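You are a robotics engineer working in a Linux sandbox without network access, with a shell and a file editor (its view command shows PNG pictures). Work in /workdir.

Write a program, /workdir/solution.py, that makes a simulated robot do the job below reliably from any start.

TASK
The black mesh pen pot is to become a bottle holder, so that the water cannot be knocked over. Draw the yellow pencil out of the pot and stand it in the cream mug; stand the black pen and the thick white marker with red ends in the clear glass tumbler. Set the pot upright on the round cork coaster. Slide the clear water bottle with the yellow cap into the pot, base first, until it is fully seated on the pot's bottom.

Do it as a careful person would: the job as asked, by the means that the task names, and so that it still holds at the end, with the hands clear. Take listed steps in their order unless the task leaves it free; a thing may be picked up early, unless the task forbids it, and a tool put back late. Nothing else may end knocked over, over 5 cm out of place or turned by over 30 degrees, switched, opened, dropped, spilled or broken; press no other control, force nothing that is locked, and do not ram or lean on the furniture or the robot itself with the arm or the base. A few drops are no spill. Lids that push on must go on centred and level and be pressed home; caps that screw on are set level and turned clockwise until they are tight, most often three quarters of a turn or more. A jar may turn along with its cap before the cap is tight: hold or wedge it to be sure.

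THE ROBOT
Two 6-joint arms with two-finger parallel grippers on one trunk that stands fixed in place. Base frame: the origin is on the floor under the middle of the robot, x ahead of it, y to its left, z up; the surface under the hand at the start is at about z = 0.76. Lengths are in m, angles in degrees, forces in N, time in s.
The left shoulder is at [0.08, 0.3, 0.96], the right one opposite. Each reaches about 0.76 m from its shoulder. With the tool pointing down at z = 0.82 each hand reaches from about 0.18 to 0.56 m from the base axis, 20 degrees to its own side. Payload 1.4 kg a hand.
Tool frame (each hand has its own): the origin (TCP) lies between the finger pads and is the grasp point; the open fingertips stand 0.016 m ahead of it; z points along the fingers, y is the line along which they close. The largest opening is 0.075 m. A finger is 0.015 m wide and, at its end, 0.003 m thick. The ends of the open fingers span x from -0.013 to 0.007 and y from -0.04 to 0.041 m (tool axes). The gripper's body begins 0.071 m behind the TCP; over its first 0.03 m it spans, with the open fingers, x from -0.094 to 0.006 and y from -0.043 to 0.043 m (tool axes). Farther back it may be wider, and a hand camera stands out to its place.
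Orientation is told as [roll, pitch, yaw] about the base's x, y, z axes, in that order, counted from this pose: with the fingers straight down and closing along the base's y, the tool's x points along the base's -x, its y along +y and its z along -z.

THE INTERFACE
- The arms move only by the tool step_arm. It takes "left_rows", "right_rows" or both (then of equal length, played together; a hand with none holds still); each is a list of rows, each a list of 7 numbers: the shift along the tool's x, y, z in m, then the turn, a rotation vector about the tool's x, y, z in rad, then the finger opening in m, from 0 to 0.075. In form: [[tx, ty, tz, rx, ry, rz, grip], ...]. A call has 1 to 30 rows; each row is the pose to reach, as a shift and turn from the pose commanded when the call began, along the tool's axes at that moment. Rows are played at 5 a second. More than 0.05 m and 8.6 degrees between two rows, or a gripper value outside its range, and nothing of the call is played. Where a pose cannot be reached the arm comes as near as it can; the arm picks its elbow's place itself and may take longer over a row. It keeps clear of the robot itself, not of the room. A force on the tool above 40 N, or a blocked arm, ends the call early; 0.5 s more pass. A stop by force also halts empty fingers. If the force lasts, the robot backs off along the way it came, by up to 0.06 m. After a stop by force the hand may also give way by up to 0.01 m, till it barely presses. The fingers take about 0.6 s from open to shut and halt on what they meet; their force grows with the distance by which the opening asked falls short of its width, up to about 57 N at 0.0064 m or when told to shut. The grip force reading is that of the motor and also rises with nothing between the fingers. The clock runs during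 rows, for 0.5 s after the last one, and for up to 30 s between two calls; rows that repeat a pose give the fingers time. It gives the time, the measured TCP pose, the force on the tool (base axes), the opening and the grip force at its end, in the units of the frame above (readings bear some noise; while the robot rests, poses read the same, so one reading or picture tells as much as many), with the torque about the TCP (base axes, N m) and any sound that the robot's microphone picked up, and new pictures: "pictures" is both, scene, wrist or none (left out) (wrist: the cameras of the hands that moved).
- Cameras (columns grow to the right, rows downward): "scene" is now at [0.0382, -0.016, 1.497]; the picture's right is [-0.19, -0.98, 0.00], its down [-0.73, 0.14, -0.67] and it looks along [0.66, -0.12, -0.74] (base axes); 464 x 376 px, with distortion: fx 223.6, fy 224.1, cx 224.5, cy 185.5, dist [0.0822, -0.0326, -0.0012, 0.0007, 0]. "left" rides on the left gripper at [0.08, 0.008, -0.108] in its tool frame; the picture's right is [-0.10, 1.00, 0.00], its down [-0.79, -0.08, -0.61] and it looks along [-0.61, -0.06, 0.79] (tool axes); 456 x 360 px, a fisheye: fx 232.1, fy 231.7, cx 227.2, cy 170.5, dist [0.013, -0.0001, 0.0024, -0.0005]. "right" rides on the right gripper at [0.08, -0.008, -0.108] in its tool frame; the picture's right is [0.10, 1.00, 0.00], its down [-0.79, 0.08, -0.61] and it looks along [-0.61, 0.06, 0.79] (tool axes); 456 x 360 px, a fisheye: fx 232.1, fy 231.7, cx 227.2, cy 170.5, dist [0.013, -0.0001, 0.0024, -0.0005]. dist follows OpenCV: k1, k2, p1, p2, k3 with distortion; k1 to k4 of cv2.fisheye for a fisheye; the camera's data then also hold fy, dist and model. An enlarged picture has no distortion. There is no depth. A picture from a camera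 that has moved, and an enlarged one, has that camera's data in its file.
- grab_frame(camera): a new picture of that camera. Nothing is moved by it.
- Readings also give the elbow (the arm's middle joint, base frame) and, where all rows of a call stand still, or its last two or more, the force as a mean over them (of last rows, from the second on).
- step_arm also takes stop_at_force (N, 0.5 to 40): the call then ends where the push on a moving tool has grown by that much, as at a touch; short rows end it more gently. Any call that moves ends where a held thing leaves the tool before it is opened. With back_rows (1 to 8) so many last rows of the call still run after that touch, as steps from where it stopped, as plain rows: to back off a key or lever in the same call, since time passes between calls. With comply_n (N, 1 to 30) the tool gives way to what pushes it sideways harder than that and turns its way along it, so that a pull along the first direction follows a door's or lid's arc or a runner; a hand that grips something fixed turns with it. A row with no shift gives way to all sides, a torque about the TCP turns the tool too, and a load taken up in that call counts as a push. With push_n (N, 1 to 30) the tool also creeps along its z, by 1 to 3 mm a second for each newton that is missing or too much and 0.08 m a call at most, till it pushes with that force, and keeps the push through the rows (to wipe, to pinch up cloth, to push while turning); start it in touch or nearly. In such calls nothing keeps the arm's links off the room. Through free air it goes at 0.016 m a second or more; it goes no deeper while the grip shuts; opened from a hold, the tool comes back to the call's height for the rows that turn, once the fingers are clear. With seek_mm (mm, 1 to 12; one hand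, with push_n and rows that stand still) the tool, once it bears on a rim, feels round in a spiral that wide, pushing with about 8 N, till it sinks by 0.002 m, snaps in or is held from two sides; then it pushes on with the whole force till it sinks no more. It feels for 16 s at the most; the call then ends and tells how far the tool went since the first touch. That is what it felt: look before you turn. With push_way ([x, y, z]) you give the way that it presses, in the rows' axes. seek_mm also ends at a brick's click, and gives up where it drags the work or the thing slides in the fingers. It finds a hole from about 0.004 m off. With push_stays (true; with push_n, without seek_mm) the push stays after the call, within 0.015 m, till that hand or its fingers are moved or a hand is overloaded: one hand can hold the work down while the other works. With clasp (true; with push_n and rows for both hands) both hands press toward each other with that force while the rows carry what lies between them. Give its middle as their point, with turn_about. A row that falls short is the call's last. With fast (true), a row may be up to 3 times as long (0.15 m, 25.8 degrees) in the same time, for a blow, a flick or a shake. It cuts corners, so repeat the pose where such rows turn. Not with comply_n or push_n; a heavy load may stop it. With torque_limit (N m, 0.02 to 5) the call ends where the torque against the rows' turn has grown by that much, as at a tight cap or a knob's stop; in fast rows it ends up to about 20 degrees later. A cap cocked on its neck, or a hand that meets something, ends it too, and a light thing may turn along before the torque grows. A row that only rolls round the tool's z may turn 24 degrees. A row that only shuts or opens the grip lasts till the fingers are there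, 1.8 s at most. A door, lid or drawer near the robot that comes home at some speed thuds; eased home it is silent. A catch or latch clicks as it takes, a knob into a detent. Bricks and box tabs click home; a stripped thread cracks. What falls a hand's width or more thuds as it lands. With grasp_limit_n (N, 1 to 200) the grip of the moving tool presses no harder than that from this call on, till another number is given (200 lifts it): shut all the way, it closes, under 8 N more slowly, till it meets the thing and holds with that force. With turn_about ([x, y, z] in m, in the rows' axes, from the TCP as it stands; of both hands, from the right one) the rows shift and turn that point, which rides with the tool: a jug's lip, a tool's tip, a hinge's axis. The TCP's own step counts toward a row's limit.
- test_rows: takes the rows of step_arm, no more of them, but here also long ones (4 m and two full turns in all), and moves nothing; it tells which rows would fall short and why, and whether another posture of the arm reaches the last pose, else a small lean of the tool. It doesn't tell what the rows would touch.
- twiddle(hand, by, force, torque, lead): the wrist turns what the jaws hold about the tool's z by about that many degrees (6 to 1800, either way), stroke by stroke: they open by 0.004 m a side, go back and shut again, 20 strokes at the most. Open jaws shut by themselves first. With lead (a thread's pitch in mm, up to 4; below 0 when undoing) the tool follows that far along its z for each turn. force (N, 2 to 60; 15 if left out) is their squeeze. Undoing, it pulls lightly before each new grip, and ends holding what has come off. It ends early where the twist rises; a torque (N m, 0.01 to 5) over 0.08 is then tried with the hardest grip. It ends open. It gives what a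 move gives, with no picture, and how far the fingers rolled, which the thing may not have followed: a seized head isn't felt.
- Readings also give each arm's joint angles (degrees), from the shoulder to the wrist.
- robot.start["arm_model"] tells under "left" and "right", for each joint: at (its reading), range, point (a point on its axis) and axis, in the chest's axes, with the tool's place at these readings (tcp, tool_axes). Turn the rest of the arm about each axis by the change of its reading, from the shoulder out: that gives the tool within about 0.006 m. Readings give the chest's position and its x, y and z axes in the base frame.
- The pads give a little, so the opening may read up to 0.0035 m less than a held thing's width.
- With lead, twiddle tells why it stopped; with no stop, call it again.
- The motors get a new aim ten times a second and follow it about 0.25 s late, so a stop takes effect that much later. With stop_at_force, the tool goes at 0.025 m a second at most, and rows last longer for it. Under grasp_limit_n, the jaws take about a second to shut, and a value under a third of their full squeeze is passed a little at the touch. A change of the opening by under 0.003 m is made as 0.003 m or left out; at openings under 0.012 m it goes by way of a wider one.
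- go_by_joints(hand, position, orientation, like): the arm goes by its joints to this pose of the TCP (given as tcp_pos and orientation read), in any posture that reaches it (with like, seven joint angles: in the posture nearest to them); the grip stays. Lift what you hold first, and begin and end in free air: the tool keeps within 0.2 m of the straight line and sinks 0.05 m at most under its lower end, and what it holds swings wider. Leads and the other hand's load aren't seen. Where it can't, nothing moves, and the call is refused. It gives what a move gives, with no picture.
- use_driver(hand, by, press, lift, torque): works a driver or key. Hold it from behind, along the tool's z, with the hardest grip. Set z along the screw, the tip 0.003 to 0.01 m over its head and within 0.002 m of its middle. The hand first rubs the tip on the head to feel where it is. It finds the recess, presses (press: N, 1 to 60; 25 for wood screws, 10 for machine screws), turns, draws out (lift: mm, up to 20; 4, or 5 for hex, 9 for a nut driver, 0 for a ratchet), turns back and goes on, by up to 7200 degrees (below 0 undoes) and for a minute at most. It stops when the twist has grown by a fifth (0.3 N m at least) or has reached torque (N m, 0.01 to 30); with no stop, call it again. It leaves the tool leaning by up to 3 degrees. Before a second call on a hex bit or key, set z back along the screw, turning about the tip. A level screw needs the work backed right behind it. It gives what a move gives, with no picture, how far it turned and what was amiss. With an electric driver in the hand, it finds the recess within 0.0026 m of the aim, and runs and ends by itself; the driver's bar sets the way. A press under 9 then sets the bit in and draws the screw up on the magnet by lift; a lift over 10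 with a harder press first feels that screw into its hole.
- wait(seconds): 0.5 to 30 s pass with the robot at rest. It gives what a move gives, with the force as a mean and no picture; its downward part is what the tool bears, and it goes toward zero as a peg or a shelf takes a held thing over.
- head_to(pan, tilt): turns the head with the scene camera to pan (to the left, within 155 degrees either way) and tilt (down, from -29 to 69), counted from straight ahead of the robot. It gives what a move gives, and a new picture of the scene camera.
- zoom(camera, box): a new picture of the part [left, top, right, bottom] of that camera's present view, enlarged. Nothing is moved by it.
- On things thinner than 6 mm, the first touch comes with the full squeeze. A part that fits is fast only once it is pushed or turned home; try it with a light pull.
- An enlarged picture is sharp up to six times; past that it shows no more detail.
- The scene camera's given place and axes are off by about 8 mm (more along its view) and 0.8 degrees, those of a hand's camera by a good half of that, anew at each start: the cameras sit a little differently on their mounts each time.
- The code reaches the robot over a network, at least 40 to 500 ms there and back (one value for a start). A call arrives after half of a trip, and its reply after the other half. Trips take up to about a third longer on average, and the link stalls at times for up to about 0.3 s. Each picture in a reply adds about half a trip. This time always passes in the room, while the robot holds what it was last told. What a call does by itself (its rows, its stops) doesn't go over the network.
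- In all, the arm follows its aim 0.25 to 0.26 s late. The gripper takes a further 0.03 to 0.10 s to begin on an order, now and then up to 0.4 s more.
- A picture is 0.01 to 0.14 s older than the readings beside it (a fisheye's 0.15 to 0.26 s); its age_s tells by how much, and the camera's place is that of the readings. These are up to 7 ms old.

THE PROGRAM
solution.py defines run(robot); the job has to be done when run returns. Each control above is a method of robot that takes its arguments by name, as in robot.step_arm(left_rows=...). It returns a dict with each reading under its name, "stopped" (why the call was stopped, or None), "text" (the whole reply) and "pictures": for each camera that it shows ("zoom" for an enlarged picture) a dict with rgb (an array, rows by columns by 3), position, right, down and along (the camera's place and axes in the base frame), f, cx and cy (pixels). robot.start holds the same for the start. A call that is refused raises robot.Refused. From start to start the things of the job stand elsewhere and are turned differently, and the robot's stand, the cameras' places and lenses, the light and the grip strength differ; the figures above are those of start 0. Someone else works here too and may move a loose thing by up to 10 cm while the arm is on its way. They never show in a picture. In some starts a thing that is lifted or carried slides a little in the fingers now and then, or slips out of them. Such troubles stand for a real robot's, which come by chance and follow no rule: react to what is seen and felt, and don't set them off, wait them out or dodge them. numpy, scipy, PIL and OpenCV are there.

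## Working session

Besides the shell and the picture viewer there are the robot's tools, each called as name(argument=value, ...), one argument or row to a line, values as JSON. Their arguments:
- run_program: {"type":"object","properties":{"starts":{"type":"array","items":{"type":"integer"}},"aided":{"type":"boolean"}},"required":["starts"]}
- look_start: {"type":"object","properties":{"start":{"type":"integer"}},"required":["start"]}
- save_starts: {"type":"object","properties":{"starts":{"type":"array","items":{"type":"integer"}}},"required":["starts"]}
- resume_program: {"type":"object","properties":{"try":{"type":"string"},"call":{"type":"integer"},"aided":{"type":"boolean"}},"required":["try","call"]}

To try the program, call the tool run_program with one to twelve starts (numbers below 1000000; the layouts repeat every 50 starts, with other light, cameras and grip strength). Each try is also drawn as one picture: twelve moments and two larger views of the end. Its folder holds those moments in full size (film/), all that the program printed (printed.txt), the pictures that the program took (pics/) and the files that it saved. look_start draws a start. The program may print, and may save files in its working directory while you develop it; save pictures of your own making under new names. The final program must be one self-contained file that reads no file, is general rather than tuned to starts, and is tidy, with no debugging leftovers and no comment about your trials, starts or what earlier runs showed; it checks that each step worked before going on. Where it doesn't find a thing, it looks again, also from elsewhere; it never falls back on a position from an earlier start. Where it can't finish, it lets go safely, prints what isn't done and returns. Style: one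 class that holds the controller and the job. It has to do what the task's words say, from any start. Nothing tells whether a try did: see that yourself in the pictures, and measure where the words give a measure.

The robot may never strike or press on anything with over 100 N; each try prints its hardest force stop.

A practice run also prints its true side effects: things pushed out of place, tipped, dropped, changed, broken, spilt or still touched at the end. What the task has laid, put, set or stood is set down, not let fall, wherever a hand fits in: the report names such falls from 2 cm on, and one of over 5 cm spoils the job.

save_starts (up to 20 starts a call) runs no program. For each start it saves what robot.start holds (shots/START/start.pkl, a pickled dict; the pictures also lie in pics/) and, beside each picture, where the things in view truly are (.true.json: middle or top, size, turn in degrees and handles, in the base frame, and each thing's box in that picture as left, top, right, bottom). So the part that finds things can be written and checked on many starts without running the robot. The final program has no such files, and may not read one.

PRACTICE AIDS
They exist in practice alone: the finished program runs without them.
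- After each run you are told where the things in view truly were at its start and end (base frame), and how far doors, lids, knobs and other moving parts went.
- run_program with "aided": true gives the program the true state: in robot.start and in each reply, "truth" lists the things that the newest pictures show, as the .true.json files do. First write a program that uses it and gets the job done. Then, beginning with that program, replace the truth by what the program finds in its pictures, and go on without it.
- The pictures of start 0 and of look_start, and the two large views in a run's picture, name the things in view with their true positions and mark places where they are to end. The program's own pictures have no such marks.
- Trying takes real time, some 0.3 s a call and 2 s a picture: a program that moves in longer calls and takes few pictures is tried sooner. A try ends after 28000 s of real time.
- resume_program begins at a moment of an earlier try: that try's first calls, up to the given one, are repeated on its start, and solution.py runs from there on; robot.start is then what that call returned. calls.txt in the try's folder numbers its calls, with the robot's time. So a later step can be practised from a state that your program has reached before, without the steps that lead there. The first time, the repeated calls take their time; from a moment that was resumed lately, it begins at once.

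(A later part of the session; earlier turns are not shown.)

```bash
cd /workdir && cat src/0_head.py src/a_geo.py src/b_cam.py
```

```text
from types import SimpleNamespace as Record

import cv2
import numpy as np
from scipy.spatial.transform import Rotation

TABLE = 0.76
UP = np.array([0.0, 0.0, 1.0])
SIDES = {'left': 1, 'right': -1}
OTHER = {'left': 'right', 'right': 'left'}
JOINTS = [0, 1, 3, 4, 5, 6]     # the readings that belong to joints that move
OPEN = 0.075

# Edges of a finger as its hand's camera sees them (tool frame, y counted from the finger's inner face).
FINGER_BACK = np.array([[7, 2.93, 14.5], [7, 4.9, 4], [7, 6.77, -8], [7, 10.93, -20], [7, 16.1, -32],
                        [7, 20.95, -44]]) / 1000
FINGER_SLANT = np.array([[-6, 0.32, 15], [-20, 0.88, 1], [-35, 2.14, -14], [-50, 3.32, -29]]) / 1000
FINGER_TIP = np.array([[7, 0.5, 14.6], [7, 2.5, 14.6]]) / 1000
# A finger in slices: z and thickness in mm, and spheres across it.
FINGER_SLICES = [(14.5, 3, 3), (9, 4, 4), (3, 5, 5), (-4, 6.5, 5), (-12, 8.5, 5), (-22, 12, 5), (-34, 17, 4),
                 (-48, 23, 4), (-58, 27, 3)]
PARTNER_MIDDLES = np.array([[-0.01, 0.0, -0.07], [-0.06, 0.0, -0.2]])    # of spheres that hold the other hand
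HAND_WEIGHT, HAND_MIDDLE = 8.0, np.array([[-0.04, 0.0, -0.11]])

# How far each joint trails its aim (rad): per N m of load, and by friction.
GIVE = 1 / np.array([80, 80, 80, 10, 10, 10])
DRAG = np.radians([0.14, 0.42, 0.28, 0.18, 0.15, 0.14])

# How far an arm's faults may go (m, rad), in the order of fault_effects: what only holds near one posture,
# joint offsets, give per N m, the shoulder's place and lean, the tool's twist, the links' lengths.
FAULT_SPREAD = np.r_[[0.0008] * 3, [0.002] * 3,
                     np.radians([0.3, 0.3, 0.6, 2.2, 1.5, 2.0]), np.radians([0, 0.1, 0.15, 1.2, 1.2, 1.2]),
                     [0.010, 0.004, 0.003], np.radians([0.5, 0.5, 0]), np.radians([0.3] * 3), [0.008] * 2]
SCENE_SPREAD = np.array([0.005] * 3 + [0.01] * 3)
# Poses of the left hand (x, y, z, azimuth, dip) that show its camera the table; the right hand mirrors them.
CALIBRATION_POSES = [(0.40, 0.32, 1.06, 0, 72), (0.42, 0.14, 1.08, -5, 45), (0.55, 0.26, 1.08, -25, 38),
                     (0.30, 0.36, 1.08, 5, 60)]
# Places from which the left hand watches the things: the usual one, and those to look again from.
POSTS = np.array([(0.32, 0.32, 1.09), (0.46, 0.36, 1.09), (0.38, 0.19, 1.11)])
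# Where a held thing is aimed, one try after the other, from where its holder is seen.
ASIDE = 0.0045 * np.array([(0, 0, 0), (0, 0, 0), (1, 0, 0), (0, -1, 0), (-1, 0, 0), (0, 1, 0)])
MOST_ROUNDS = 16


# ---------------------------------------------------------------- geometry

def norm(v):
    return np.linalg.norm(v, axis=-1)


def unit(v):
    return v / np.maximum(norm(v), 1e-12)[..., None]


def turn(vector):
    return Rotation.from_rotvec(vector).as_matrix()


def turn_of(matrix):
    return Rotation.from_matrix(matrix).as_rotvec()


def swing(a, b):
    """The least turn that takes direction a to direction b."""
    cross = np.cross(a, b)
    return turn(unit(cross) * np.arctan2(norm(cross), (a * b).sum(-1))[..., None])


def tilt_of(direction):
    return np.degrees(np.arccos(np.clip(direction[..., 2], -1, 1)))


def heading(azimuth):
    a = np.radians(azimuth)
    return np.stack([np.cos(a), np.sin(a), np.zeros_like(a)], -1)


def azimuth_of(v):
    return np.degrees(np.arctan2(v[..., 1], v[..., 0]))


def aim(azimuth, dip):
    """Tool axes with the fingers along this azimuth, dipped below the level, closing level."""
    across = heading(np.asarray(azimuth, float) + 90)
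    d = np.radians(dip)[..., None]
    along = heading(azimuth) * np.cos(d) - UP * np.sin(d)
    across, along = np.broadcast_arrays(across, along)
    return np.stack([np.cross(across, along), across, along], -1)


def pose(position, axes=np.eye(3)):
    position = np.asarray(position, float)
    result = np.zeros(np.broadcast_shapes(position.shape[:-1], axes.shape[:-2]) + (4, 4))
    result[..., :3, :3], result[..., :3, 3], result[..., 3, 3] = axes, position, 1
    return result


def pos(frame):
    return frame[..., :3, 3]


def axes_of(frame):
    return frame[..., :3, :3]


def carry(frame, points):
    """Points given in a frame (or in each of many), in the frame above."""
    return points @ np.swapaxes(axes_of(frame), -1, -2) + pos(frame)[..., None, :]


def shifted(frame, shift):
    return pose(pos(frame) + shift, axes_of(frame))


def nudged(frame, step):
    """A frame shifted by step[:3] and turned about its own origin by step[3:]."""
    return pose(pos(frame) + step[..., :3], turn(step[..., 3:]) @ axes_of(frame))


def step_between(a, b):
    spin = turn_of(axes_of(b) @ np.swapaxes(axes_of(a), -1, -2))
    return np.concatenate([pos(b) - pos(a), spin], -1)


def glide(a, b, length, angle):
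    """Poses on the straight way from a to b, at most so many m and degrees apart."""
    step = step_between(a, b)
    count = int(max(norm(step[:3]) / length, np.degrees(norm(step[3:])) / angle)) + 1
    return nudged(a, np.outer(np.arange(1, count + 1) / count, step))


def ease(a, b, pace):
    """Like glide, with a soft start and end."""
    count = int(1.3 * len(glide(a, b, pace, min(6, 250 * pace)))) + 1
    share = np.arange(1, count + 1) / count
    return nudged(a, np.outer(share - 0.1 * np.sin(2 * np.pi * share), step_between(a, b)))


def grid(*ranges):
    return np.stack(np.meshgrid(*ranges, indexing='ij'), -1).reshape(-1, len(ranges))


def square(middle, half, step):
    """Spots in a level square round a point."""
    return middle[:2] + grid(*[np.arange(-half, half + step / 2, step)] * 2)


def best_of(score, samples, rounds=10, count=400):
    """The maximum of a rough function, by the cross-entropy method, and its value."""
    rng = np.random.default_rng(0)
    values = score(samples)
    for _ in range(rounds):
        order = np.argsort(-values)[:30]
        elite = samples[order]
        centres = elite[rng.integers(10, size=count)]
        fresh = centres + 0.8 * rng.standard_normal((count, 30)) @ (elite - elite.mean(0)) / 30 ** 0.5
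        samples, values = np.vstack([elite, fresh]), np.r_[values[order], score(fresh)]
    return samples[values.argmax()], values.max()


# ---------------------------------------------------------------- kinematics

def make_chain(model, chest):
    return Record(rest=np.radians(model['at'])[JOINTS], limits=np.radians(model['range'])[JOINTS],
                  points=np.array(model['point'])[JOINTS] + chest,
                  axes=unit(np.array(model['axis'])[JOINTS]),
                  tool=pose(np.add(model['tcp'], chest),
                            Rotation.from_matrix(np.transpose(model['tool_axes'])).as_matrix()))


def forward(chain, joints):
    """The tool's pose, and a point and the direction of each joint's axis."""
    frame, points, axes = np.eye(4), [], []
    for i, (point, axis) in enumerate(zip(chain.points, chain.axes)):
        spin = turn((joints[..., i, None] - chain.rest[i]) * axis)
        frame = frame @ pose(point - spin @ point, spin)
        points.append(axes_of(frame) @ point + pos(frame))
        axes.append(axes_of(frame) @ axis)
    return frame @ chain.tool, np.stack(points, -2), np.stack(axes, -2)


def inverse(chain, tools, start=None):
    """Joint angles for many tool poses, and by how much each is missed (m)."""
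    joints = np.tile(chain.rest, (len(tools), 1)) if start is None else start.copy()
    if start is None:
        joints[:, 0] = np.radians(azimuth_of(pos(tools) - 0.15 * axes_of(tools)[..., 2] - chain.points[0]))
    miss = np.ones(len(tools))
    for _ in range(16):
        busy = np.flatnonzero(miss > 1e-4)
        if not len(busy):
            break
        reached, points, axes = forward(chain, joints[busy])
        error = step_between(reached, tools[busy]) * [1, 1, 1, 0.2, 0.2, 0.2]
        effect = np.concatenate([np.cross(axes, pos(reached)[:, None] - points), 0.2 * axes], -1)
        step = np.linalg.solve(effect @ effect.transpose(0, 2, 1) + 1e-4 * np.eye(6),
                               effect @ error[..., None])[..., 0]
        step *= np.minimum(1, 0.5 / np.maximum(np.abs(step).max(1, keepdims=True), 1e-9))
        joints[busy] = np.clip(joints[busy] + step, *(chain.limits + [0.04, -0.04]).T)
        miss[busy] = norm(error)
    return joints, miss


def trailing(chain, joints, load, drag):
    """The step by which the command has to lead the tool, for a load (N) and the joints' ways (-1 to 1)."""
    tool, points, axes = forward(chain, joints)
    torque = load * (axes * np.cross(pos(tool)[..., None, :] - points, UP)).sum(-1)
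    return step_between(tool, forward(chain, joints + GIVE * torque + DRAG * drag)[0])


def fault_effects(chain, joints, load):
    """How each fault of an arm (see FAULT_SPREAD) shifts and turns the true tool away from its reading."""
    tool, points, axes = forward(chain, joints)
    tcp = pos(tool)[..., None, :]
    world = np.broadcast_to(np.eye(3), axes_of(tool).shape)

    def about(axis, point):
        return np.concatenate([np.cross(axis, tcp - point), axis], -1)

    def along(shift):
        return np.concatenate([shift, np.zeros_like(shift)], -1)
    moment = HAND_WEIGHT * (carry(tool, HAND_MIDDLE) - points) + load * (tcp - points)
    torque = (axes * np.cross(UP, moment)).sum(-1, keepdims=True)
    return np.concatenate([along(world), about(world, tcp),
                           about(axes, points), about(axes, points) * torque,
                           along(world), about(world, points[..., :1, :]),
                           about(np.swapaxes(axes_of(tool), -1, -2), tcp),
                           along(np.diff(points[..., 1:4, :], axis=-2))], -2)


# ---------------------------------------------------------------- shapes

def hand_parts(opening):
    """The gripper's convex parts, each as spheres (x, y, z, radius) in the tool frame."""
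    finger = np.array([(x, opening * 500 + thick / 2, z, thick / 2) for z, thick, count in FINGER_SLICES
                       for x in np.linspace(7 - thick / 2, z - 21 + 0.7 * thick, count)])
    plate = [(x, y, -83, 12) for x in np.linspace(-5, -83, 5) for y in np.linspace(-1, 1, 5) * max(36, opening * 500 + 20)]
    body = [(-44, 0, -120, 36), (-44, 0, -155, 36), (-44, 0, -190, 40), (-105, 0, -190, 44), (-44, 0, -240, 56)]
    camera = [(20, 0, -110, 12), (42, 0, -114, 12), (64, 0, -118, 12), (86, 6, -119, 22), (86, -6, -119, 22)]
    return [np.array(part) / 1000 for part in (finger, finger * [1, -1, 1, 1], plate, body, camera)]


def arm_parts(chain, joints, tools, opening):
    """The parts of gripper and arm as spheres in the base frame."""
    def spheres(centres, radii):
        return np.concatenate([centres, np.broadcast_to(radii, centres.shape[:-1] + (1,))], -1)
    points = forward(chain, joints)[1]
    return ([spheres(carry(tools, part[:, :3]), part[:, 3:]) for part in hand_parts(opening)]
            + [spheres(np.linspace(points[..., i, :], points[..., i + 1, :], 6, axis=-2), 0.05) for i in (1, 2)])


def thing_spheres(kind):
    """Spheres that outline a thing in its own frame."""
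    spheres = []
    for low, high, radius, half in kind.tubes:
        size = min(half, 6)
        around = [0] if radius + half < 10 else range(0, 360, 30)
        for height, angle in grid(np.linspace(low + size, high - size, int((high - low) / 14) + 2), around):
            spheres.append((*((radius + half - size) * heading(angle) * (len(around) > 1) + height * UP),
                            size if len(around) > 1 else half))
    return np.array(spheres) / 1000


def thing_gap(kind, frame, spheres):
    """The least distance from sets of spheres to a thing."""
    local = (spheres[..., :3] - pos(frame)) @ axes_of(frame)
    out, height, gap = np.hypot(local[..., 0], local[..., 1]), local[..., 2], np.inf
    for low, high, radius, half in np.array(kind.tubes) / 1000:
        radial, axial = np.abs(out - radius) - half, np.maximum(low - height, height - high)
        outside = np.hypot(np.maximum(radial, 0), np.maximum(axial, 0))
        gap = np.minimum(gap, outside + np.minimum(np.maximum(radial, axial), 0) - spheres[..., 3])
    return gap.min(-1)


def upright(foot, axis=UP):
    """The frame of a round thing."""
    return pose(foot, swing(UP, np.asarray(axis)))


# ---------------------------------------------------------------- cameras

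def make_view(picture):
    axes = np.transpose([picture['right'], picture['down'], picture['along']])
    return Record(rgb=picture['rgb'], model=picture.get('model'), dist=picture.get('dist'),
                  pose=pose(picture['position'], Rotation.from_matrix(axes).as_matrix()),
                  focal=np.array([picture['f'], picture.get('fy', picture['f'])]),
                  centre=np.array([picture['cx'], picture['cy']]), hidden=None, tones=None)


def fisheye_gain(view, angle):
    return np.polyval([*view.dist[::-1], 1], angle * angle)


def through_lens(view, points):
    """Pixels of points given in the camera's own axes (fisheye or enlarged picture)."""
    flat, depth = points[..., :2], points[..., 2:]
    if view.model == 'fisheye':
        radius = np.maximum(np.hypot(flat[..., :1], flat[..., 1:]), 1e-9)
        angle = np.arctan2(radius, depth)
        return flat * (angle * fisheye_gain(view, angle) / radius) * view.focal + view.centre
    return flat / np.maximum(depth, 1e-6) * view.focal + view.centre


def sight_lines(view, pixels):
    """Directions of pixels in the camera's own axes."""
    flat = (pixels - view.centre) / view.focal
    if view.model == 'fisheye':
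        radius = np.maximum(norm(flat), 1e-9)[..., None]
        angle = radius / fisheye_gain(view, radius / fisheye_gain(view, radius))
        return np.concatenate([flat * np.sin(angle) / radius, np.cos(angle)], -1)
    return unit(np.concatenate([flat, np.ones_like(flat[..., :1])], -1))


def project(view, points, camera=None):
    camera = view.pose if camera is None else camera
    return through_lens(view, (points - pos(camera)) @ axes_of(camera))


def on_table(camera, lines):
    """Where sight lines, in the camera's own axes, meet the table."""
    lines = lines @ axes_of(camera).T
    return pos(camera) + lines * (TABLE - pos(camera)[2]) / np.minimum(lines[..., 2:], -1e-6)


def pixel_grid(view, fineness=1):
    height, width = view.rgb.shape[:2]
    return (np.stack(np.meshgrid(np.arange(width * fineness), np.arange(height * fineness)), -1)
            - (fineness - 1) / 2) / fineness


def sample(image, pixels, outside=np.nan):
    """The image's values at any array of pixel positions."""
    flat = pixels.reshape(-1, 2).astype(np.float32)
    padded = np.pad(flat, ((0, -len(flat) % 512), (0, 0))).reshape(-1, 512, 2)
    values = cv2.remap(image, padded, None, cv2.INTER_LINEAR, borderValue=(outside,) * 4)
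    return values.reshape(-1, *image.shape[2:])[:len(flat)].reshape(pixels.shape[:-1] + image.shape[2:])


def blur(image, sigma):
    return cv2.GaussianBlur(image, (0, 0), sigma)


def shrink(mask, size):
    return cv2.erode(mask.astype(np.uint8), np.ones((size, size), np.uint8)) > 0


def log_colour(rgb):
    return np.log(rgb.astype(np.float32) + 6)


def mosaic(views, focal=760.0):
    """One picture out of several enlarged ones of the same camera."""
    low = np.min([-v.centre / v.focal for v in views], 0)
    high = np.max([(v.rgb.shape[1::-1] - v.centre - 1) / v.focal for v in views], 0)
    size = tuple(int(n) for n in (high - low) * focal)
    total, weight = np.zeros((*size[::-1], 3), np.float32), np.zeros(size[::-1], np.float32)
    for v in views:
        scale = focal / v.focal
        warp = np.c_[np.diag(scale), -low * focal - scale * v.centre]
        inset = [np.minimum(np.arange(n), np.arange(n)[::-1]) for n in v.rgb.shape[:2]]
        share = cv2.warpAffine(np.minimum(np.minimum.outer(*inset), 16).astype(np.float32) ** 2, warp, size)
        total += share[..., None] * cv2.warpAffine(v.rgb.astype(np.float32), warp, size, flags=cv2.INTER_CUBIC,
                                                   borderMode=cv2.BORDER_REPLICATE)
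        weight += share
    rgb = np.clip(total / np.maximum(weight, 1e-6)[..., None], 0, 255).astype(np.uint8)
    return Record(**{**vars(views[0]), 'rgb': rgb, 'focal': np.full(2, focal), 'centre': -low * focal,
                     'hidden': weight <= 0})


def fit_mount(views, nominal):
    """The hand camera's place in the tool frame, from the outline of the open fingers."""
    def dense(corners, count):
        return np.concatenate([np.linspace(a, b, count, endpoint=False) for a, b in zip(corners, corners[1:])])
    side = np.vstack([dense(FINGER_BACK, 8), dense(FINGER_SLANT, 10), dense(FINGER_TIP, 4)]) + [0, OPEN / 2, 0]
    outline = np.vstack([side, side * [1, -1, 1]])
    edges = 0
    for v in views:
        smooth = blur(v.rgb.astype(np.float32), 0.8)
        slope = cv2.Sobel(smooth, cv2.CV_32F, 1, 0) ** 2 + cv2.Sobel(smooth, cv2.CV_32F, 0, 1) ** 2
        edges = edges + np.log(np.sqrt(slope.sum(2)) + 8) / len(views)
    spread = np.array([0.003] * 3 + [0.006] * 3)

    def score(steps, image):
        pixels = through_lens(views[0], carry(np.linalg.inv(nudged(nominal, steps)), outline))
        return sample(image, pixels, 0).mean(1) - 0.003 * ((steps / spread) ** 2).sum(1)
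    noise = np.random.default_rng(0).standard_normal((3000, 6)) * spread
    soft = blur(edges, 2.0)
    rough, _ = best_of(lambda steps: score(steps, soft), 1.5 * noise, 6)
    step, _ = best_of(lambda steps: score(steps, edges), rough + 0.3 * noise, 16)
    return nudged(nominal, step)


# ---------------------------------------------------------------- finding a camera's place by the wood's grain

def wood_mask(rgb, likely):
    """The pixels with the colour that prevails among the brownish ones of a likely part."""
    tone = log_colour(blur(rgb, 1.0))
    warm, yellow, light = tone[..., 0] - tone[..., 1], tone[..., 1] - tone[..., 2], tone[..., 1]
    likely = likely & (warm + yellow > 0.2)
    if likely.sum() < 50:
        return np.zeros(light.shape, bool)
    usual = np.median(warm[likely])
    mask = ((np.abs(warm - usual) < 0.6 * usual) & (light > np.median(light[likely]) - 0.9) & (rgb.max(2) < 253)
            & (np.abs(yellow - np.median(yellow[likely]) - 0.8 * (warm - usual)) < 0.14))
    return shrink(cv2.morphologyEx(mask.astype(np.uint8), cv2.MORPH_CLOSE, np.ones((2, 2), np.uint8)), 3)


def grain(light, mask, fine, coarse):
    """The fine pattern within a mask, at even contrast."""
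    mask = mask.astype(np.float32)

    def mean(image, sigma):
        return blur(image * mask, sigma) / (blur(mask, sigma) + 1e-3)
    detail = (mean(light, fine) - mean(light, coarse)) * mask
    return detail / np.sqrt(mean(detail * detail, 8) + 1e-4)


def make_desk(view):
    """The table top as the scene camera sees it."""
    x, y, _ = np.moveaxis(on_table(view.pose, sight_lines(view, pixel_grid(view))), -1, 0)
    wood = wood_mask(view.rgb, (x > 0.45) & (x < 0.8) & (np.abs(y) < 0.4)) & (x > 0.3) & (x < 1.25)
    return Record(view=view, image=np.dstack([log_colour(view.rgb).mean(2), wood]).astype(np.float32), lines={})


def render_desk(desk, view):
    """The table top as this view should show it, and where that is known."""
    key = (*view.focal, *view.centre)
    if key not in desk.lines:
        desk.lines[key] = sight_lines(view, pixel_grid(view, 3)).astype(np.float32)
    scene, axes = desk.view, axes_of(view.pose)
    lens = np.vstack([np.c_[np.diag(scene.focal), scene.centre], UP])
    plane = np.outer(pos(view.pose) - pos(scene.pose), axes[2]) + (TABLE - pos(view.pose)[2]) * axes
    mapped = cv2.transform(desk.lines[key], np.vstack([lens @ axes_of(scene.pose).T @ plane, axes[2]]))
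    valid = (mapped[..., 3:] < -0.12) & (mapped[..., 2:3] < 0)
    pixels = np.where(valid, mapped[..., :2] / np.minimum(mapped[..., 2:3], -1e-9), -9).astype(np.float32)
    image = cv2.resize(cv2.remap(desk.image, pixels, None, cv2.INTER_LINEAR), view.rgb.shape[1::-1],
                       interpolation=cv2.INTER_AREA)
    return image[..., 0], image[..., 1] > 0.95


def slopes(function, size):
    """A function's value at zero and its derivatives there."""
    value = function(np.zeros(size))
    return value, np.stack([(function(step) - value) / 1e-5 for step in 1e-5 * np.eye(size)], -1)


def match_patches(desk, view, light, wood, reach):
    """Shifts the view's pose so that patches of grain match; gives how many agree."""
    expected, known = render_desk(desk, view)
    model, half = grain(expected, known, 1.0, 6), 14
    seen = np.pad(grain(light, wood, 1.0, 6), reach)
    spots, fits = [], []
    for y, x in grid(*(np.arange(half, n - half, 12) for n in model.shape)):
        patch = np.s_[y - half:y + half + 1, x - half:x + half + 1]
        if known[patch].mean() > 0.6 and wood[patch].mean() > 0.2:
            window = seen[y - half:y + half + 1 + 2 * reach, x - half:x + half + 1 + 2 * reach]
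            fits.append(cv2.matchTemplate(window, model[patch], cv2.TM_CCORR) / (model[patch] ** 2).sum())
            spots.append((x, y))
    if len(spots) < 8:
        return 0
    fits, count = np.maximum(fits, 0.01), len(spots)
    points = on_table(view.pose, sight_lines(view, np.array(spots, float)))
    _, effect = slopes(lambda step: project(view, points, nudged(view.pose, step)), 6)
    shifts = np.transpose(np.unravel_index(fits.reshape(count, -1).argmax(1), fits.shape[1:]))[:, ::-1] - reach
    odds, prior = fits.max((1, 2)).astype(float) ** 4, np.diag([0.01] * 3 + [0.06] * 3) ** 2
    triples = np.random.default_rng(0).choice(count, (1500, 3), p=odds / odds.sum())
    rows = effect[triples].reshape(-1, 6, 6)
    steps = np.linalg.solve(rows.transpose(0, 2, 1) @ rows + np.linalg.inv(prior),
                            rows.transpose(0, 2, 1) @ shifts[triples].reshape(-1, 6, 1))[..., 0]
    ends = np.rint(np.einsum('nij,hj->hni', effect, steps)).astype(int)
    index = np.clip(ends, -reach, reach) + reach
    support = fits[np.arange(count), index[..., 1], index[..., 0]] ** 2 * (np.abs(ends) <= reach).all(-1)
    step = steps[support.sum(1).argmax()]
    for tolerance in (4, 3, 2):
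        agree = norm(effect @ step - shifts) < tolerance
        rows = effect[agree].reshape(-1, 6)
        step = np.linalg.solve(rows.T @ rows + np.linalg.inv(prior), rows.T @ shifts[agree].ravel())
    view.pose = nudged(view.pose, step)
    return agree.sum()


def match_cells(desk, view, light, wood, size=16):
    """Points of the table, the pixels that show them and the weights of these, cell by cell."""
    expected, known = render_desk(desk, view)
    model, seen = grain(expected, known & wood, 1.1, 4), grain(light, known & wood, 0.9, 4)
    mask = shrink(known & wood, 3)
    rows, columns = np.array(mask.shape) // size

    def sums(image):
        cells = (image * mask)[:rows * size, :columns * size].reshape(rows, size, columns, size)
        return cells.sum((1, 3)).ravel()
    area = sums(1.0)
    good = (area > 80) & (sums(model * seen) > 0.6 * np.sqrt(sums(model ** 2) * sums(seen ** 2)))
    slope = np.gradient((model + seen) / 2)[::-1]
    stiffness = np.array([[sums(a * b)[good] for b in slope] for a in slope]).transpose(2, 0, 1) + 0.5 * np.eye(2)
    pull = np.transpose([sums(a * (model - seen))[good] for a in slope])
    middles = np.transpose([sums(a)[good] / area[good] for a in np.moveaxis(pixel_grid(view), -1, 0)])
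    variance = 12 * np.maximum(sums((model - seen) ** 2)[good] / area[good], 0.15)
    spread = np.linalg.inv(stiffness) * variance[:, None, None] + 0.01 * np.eye(2)
    return (on_table(view.pose, sight_lines(view, middles)),
            middles + np.linalg.solve(stiffness, pull[..., None])[..., 0],
            np.linalg.cholesky(np.linalg.inv(spread)).transpose(0, 2, 1))


def fit_pixels(predict, pixels, weights, spread):
    """The robust least-squares step that makes predicted pixels fit, and its new covariance."""
    step = np.zeros(len(spread))
    for _ in range(4):
        value, effect = slopes(lambda more: predict(step + more), len(step))
        error, effect = (weights @ (pixels - value)[..., None])[..., 0], weights @ effect
        trust = 1 / (1 + (error ** 2).sum(1) / max(6, 3 * np.median((error ** 2).sum(1))))
        information = np.einsum('n,nij,nik->jk', trust, effect, effect)
        after = np.linalg.solve(np.eye(len(step)) + spread @ information, spread)
        step = after @ (np.einsum('n,nij,ni->j', trust, effect, error) + information @ step)
    return step, (after + after.T) / 2


def register(desk, view, reach):
    """Corrects the view's pose. Gives the scene camera's sight lines with their pixels here, or None."""
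    light, wood = log_colour(view.rgb).mean(2), wood_mask(view.rgb, render_desk(desk, view)[1])
    if view.hidden is not None:
        wood &= ~view.hidden
    for span in sorted({reach, 8}, reverse=True):
        if match_patches(desk, view, light, wood, span) < 6:
            return None
    for _ in range(3):
        points, pixels, weights = match_cells(desk, view, light, wood)
        if len(points) < 10:
            return None
        step, _ = fit_pixels(lambda s: project(view, points, nudged(view.pose, s)), pixels, weights,
                             np.diag([0.01] * 3 + [0.06] * 3) ** 2)
        view.pose = nudged(view.pose, step)
    return (points - pos(desk.view.pose)) @ axes_of(desk.view.pose), pixels, weights
```

```bash
cd /workdir && cat src/c_find.py
```

```text
# ---------------------------------------------------------------- finding things

def tones(view):
    """How strongly each pixel shows each tone that the things are told by."""
    if view.tones is None:
        def channels(sigma):
            tone = log_colour(blur(view.rgb.astype(np.float32), sigma))
            return tone.mean(2), tone[..., 0] - tone[..., 1], tone[..., 1] - tone[..., 2]
        light, warm, yellow = channels(0.5)
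        soft_light, soft_warm, soft_yellow = channels(1.2)
        black = -2 * soft_light - 5 * (np.abs(soft_warm) + np.abs(soft_yellow))
        view.tones = dict(dark=-light / 0.45, light=light / 0.3, cool=-warm / 0.15, pale=(light - 2 * warm) / 0.6,
                          cork=(soft_yellow - soft_warm + 0.25 * soft_light) / 0.2,
                          yellow=(yellow - np.abs(warm - 0.1) + 0.3 * light) / 0.6,
                          red=(warm - 0.5 * np.abs(yellow)) / 0.45,
                          white=(light - np.abs(warm) - np.abs(yellow)) / 0.6,
                          pink=(warm - yellow + 0.6 * light) / 0.4,
                          black=np.maximum(black, np.percentile(black, 30)))
    return view.tones


def probes(tone, heights, angles, inside, outside, also=None, rise=0, weight=1.0):
    """Spots on a round thing that show more of a tone than one or two spots beside them.

    In mm and degrees, in a frame at the thing's foot with z along its axis and x towards the camera.
    """
    height, angle = grid(np.atleast_1d(heights), np.atleast_1d(angles)).T
    spots = [radius * heading(angle) + (height + lift)[:, None] * UP
             for radius, lift in ((inside, 0), (outside, rise), (outside if also is None else also, rise))]
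    return Record(tone=tone, spots=np.stack(spots, 1).astype(np.float32) / 1000, weight=weight / len(height))


def evidence(looks, view, feet, axes):
    """For each guess of a thing's foot and axis: how well the view bears it out, and how much of it is in view."""
    if len(feet) > 4000:
        parts = [evidence(looks, view, feet[i:i + 4000], axes[i:i + 4000]) for i in range(0, len(feet), 4000)]
        return np.concatenate(parts, 1)
    side = unit(np.cross(axes, pos(view.pose) - feet))
    frames = pose(feet, np.stack([np.cross(side, axes), side, axes], -1))
    in_camera = (np.linalg.inv(view.pose) @ frames).astype(np.float32)
    result = np.zeros((2, len(feet)))
    for look in looks:
        pixels = through_lens(view, carry(in_camera, look.spots.reshape(-1, 3)))
        value = sample(view.tones[look.tone], pixels).reshape(len(feet), -1, 3)
        contrast = np.maximum(np.tanh(value[..., 0] - np.maximum(value[..., 1], value[..., 2])), -0.4)
        result += look.weight * np.array([np.nansum(contrast, 1), np.isfinite(contrast).sum(1)])
    return result / sum(look.weight * len(look.spots) for look in looks)


def support(name, views, frames):
    """Evidence and share in view, summed over views."""
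    return sum(evidence(KINDS[name].looks, view, pos(frames), axes_of(frames)[..., 2]) for view in views)


def best_fit(name, views, place, guesses, rounds, unseen=0.0):
    """The best borne-out frame of a thing, and its quality.

    place turns guesses into frames and a penalty for each; unseen is the evidence credited to hidden parts.
    """
    def score(some):
        frames, penalty = place(some)
        found, seen = support(name, views, frames)
        return found - unseen * seen - penalty
    frames = place(best_of(score, guesses, rounds, 60 * guesses.shape[1])[0][None])[0]
    return Record(frame=frames[0], quality=quality(name, views, frames[0]))


def quality(name, views, frame):
    """How well a thing is seen at a place, as a multiple of what makes it sure. A pen takes two views."""
    each = sorted(found / max(seen, 0.6) for found, seen in (support(name, [view], frame[None])[:, 0] for view in views))
    return np.mean(each[-2 if name in PENS else -1:]) / KINDS[name].sure


def veiled(view, name, parts):
    """A copy of a view for finding one thing, in which other things count as hiding what they cover."""
    copy = Record(**vars(view))
    hide(copy, parts, np.inf)
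    copy.tones = {look.tone: np.where(copy.hidden, np.nan, tones(view)[look.tone]) for look in KINDS[name].looks}
    return copy


def hide(view, parts, distance):
    """Marks the pixels that convex sets of spheres cover, as far as these are nearer than distance."""
    mask = np.zeros(view.rgb.shape[:2], np.uint8) if view.hidden is None else view.hidden.astype(np.uint8)
    for part in parts:
        local = (part[:, :3] - pos(view.pose)) @ axes_of(view.pose)
        near = (norm(local) < distance) & (local[:, 2] > part[:, 3] + 0.005) & (norm(local) > 0.05)
        if near.any():
            outline = local[near, None] + (part[near, 3, None, None] + 0.001) * heading(np.arange(0, 360, 30))
            pixels = np.clip(through_lens(view, outline), -9000, 9000).reshape(-1, 2).astype(np.int32)
            cv2.fillConvexPoly(mask, cv2.convexHull(pixels), 1)
    view.hidden = mask > 0


ROUND, NEAR, FAR, FLANKS = range(0, 360, 15), range(-75, 76, 15), range(105, 256, 15), (90, 270)

# What is known of each thing, in mm. tubes: its walls (from, to, radius, half the thickness); looks: see
# probes; sure: the evidence that counts as found; floor and bore: its inside; width: the opening on it.
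KINDS = {
    'stand': Record(
        tubes=[(0, 15, 0, 65), (0, 300, 45, 12), (235, 305, 0, 70)], sure=0.45,
        looks=[probes('black', 10, ROUND, 60, 68), probes('black', 10, ROUND, 40, 75)]),
    'coaster': Record(
        tubes=[(0, 6, 0, 50)], sure=0.5, floor=6,
        looks=[probes('cork', 5, ROUND, 47.5, 52.5, weight=2), probes('cork', 5, ROUND, 44, 58)]),
    'mug': Record(
        tubes=[(0, 95, 37, 2), (15, 85, 58, 20)], sure=0.45, floor=10, bore=34,
        looks=[probes('pale', 94.5, FAR, 37, 40), probes('light', 94.5, NEAR, 36.5, 33),
               probes('pale', range(15, 91, 15), FLANKS, 37, 41), probes('pale', 2, NEAR, 35, 41, weight=0.5)]),
    'pot': Record(
        tubes=[(0, 98, 38, 2)], sure=0.38, floor=3, bore=36, width=8, weight=1.3,
        looks=[probes('dark', 96, range(75, 286, 10), 38, 43, 33, weight=2), probes('dark', 2, NEAR, 38, 42),
               probes('dark', 2, NEAR, 25, 48), probes('dark', range(10, 86, 15), FLANKS, 36, 42),
               probes('dark', 95.5, ROUND, 39, 39, rise=7)]),
    'bottle': Record(
        tubes=[(0, 135, 0, 32), (135, 165, 0, 27), (165, 216, 0, 18)], sure=0.45, width=31, weight=4.5,
        looks=[probes('yellow', range(197, 213, 5), FLANKS, 14, 18), probes('yellow', 215, FAR, 14, 18, weight=0.7),
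               probes('yellow', 198, NEAR, 16, 16, rise=-7, weight=0.5),
               probes('cool', range(62, 103, 10), FLANKS, 30, 34.5),
               probes('pale', range(62, 103, 10), FLANKS, 30, 34.5, weight=0.5),
               probes('cool', (10, 22, 34, 46, 120), FLANKS, 27, 35, weight=0.5),
               probes('cool', 64, NEAR, 32, 32, rise=-7, weight=0.5)]),
    'tumbler': Record(
        tubes=[(0, 92, 38, 2)], sure=0.13, floor=15, bore=35,
        looks=[probes('dark', 91, range(0, 360, 10), 38.5, 41, 36)]),
    'pencil': Record(
        tubes=[(0, 172, 0, 4)], sure=0.25, width=8, weight=0.0,
        looks=[probes('yellow', range(18, 146, 9), FLANKS, 2, 6, -6, weight=4),
               probes('yellow', 16, 0, 2, 2, rise=-7, weight=0.6),
               probes('yellow', 145, 0, 2, 2, rise=7, weight=0.5), probes('pink', 167, FLANKS, 1.5, 6, weight=0.4),
               probes('pink', 169, 0, 0, 0, rise=9, weight=0.4)]),
    'marker': Record(
        tubes=[(0, 135, 0, 9.5)], sure=0.4, width=18, weight=0.0,
        looks=[probes('white', range(55, 124, 8), FLANKS, 6, 11, weight=2.5),
               probes('red', (10, 22, 34), FLANKS, 6.5, 12, -12), probes('red', 132, FLANKS, 6, 11, -11, weight=0.7),
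               probes('red', 135, 180, 6, 11, weight=0.5), probes('red', 132, 0, 8, 8, rise=-9, weight=0.5),
               probes('red', 39, 0, 9, 9, rise=12, weight=0.3)]),
    'pen': Record(
        tubes=[(0, 142, 0, 5.5)], sure=0.35, width=11, weight=0.0,
        looks=[probes('black', range(20, 95, 6), FLANKS, 2.5, 7.5, -7.5, weight=2.5),
               probes('black', range(98, 132, 4), FLANKS, 2.5, 7.5, -7.5, weight=2.5),
               probes('black', 129, FLANKS, 3, 3, rise=8, weight=0.3),
               probes('black', (19, 23), FLANKS, 2, 2, rise=-10, weight=0.5)]),
}
STANDING = ('stand', 'bottle', 'mug', 'pot', 'coaster', 'tumbler')
PENS = ('pencil', 'marker', 'pen')
HOLDERS = ('pot', 'mug', 'tumbler')
# The job's steps in their order: what is to go where.
STEPS = [{'pencil': 'mug'}, {'pen': 'tumbler', 'marker': 'tumbler'}, {'pot': 'coaster'}, {'bottle': 'pot'}]
GOALS = {name: holder for step in STEPS for name, holder in step.items()}


def length_of(name):
    return max(tube[1] for tube in KINDS[name].tubes) / 1000


def radius_of(name):
    return sum(KINDS[name].tubes[0][2:]) / 1000


def floor_of(name):
    return KINDS[name].floor / 1000


def width_of(name):
    return KINDS[name].width / 1000


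def outline_of(name, frame):
    """Small spheres round both ends of a thing."""
    ring = radius_of(name) * heading(np.arange(0, 360, 30))
    return np.c_[carry(frame, np.vstack([ring, ring + length_of(name) * UP])), np.zeros(24)]


def grips_for(name):
    """Ways to hold a thing: the tool's pose in the thing's frame, and how little each is liked."""
    if name == 'pot':
        side, dip = grid((-1, 1), (25, 35, 45, 55, 65)).T
        slope, depth = np.radians(dip), np.interp(dip, (25, 55), (0.019, 0.032))
        corner = np.c_[(depth / np.tan(slope) - 0.012 * np.sin(slope)) / 2, 0.037 * side, length_of(name) - depth]
        return pose(corner - aim(0, dip) @ [0.007, 0, 0.016], aim(0, dip)), ((dip - 50) / 20) ** 2
    if name == 'bottle':
        dip = np.arange(0, 41, 10)
        return pose(np.outer(0.199 + 0.005 * (dip / 40) ** 2, UP), aim(0, dip)), ((dip - 20) / 12) ** 2
    dip, kind = grid((12, 22, 32, 42, 52, 62, 75), range(3)).T
    short, higher = np.array([(0.003, 0), (0.007, 0), (0.009, 0.008)])[kind].T
    height = length_of(name) - {'pencil': 0.028, 'pen': 0.021, 'marker': 0.016}[name] + higher
    return (pose(np.outer(height, UP) - np.outer(short, heading(0)), aim(0, dip)),
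            ((dip - 40) / 20) ** 2 + 200 * short + 1000 * higher)
```

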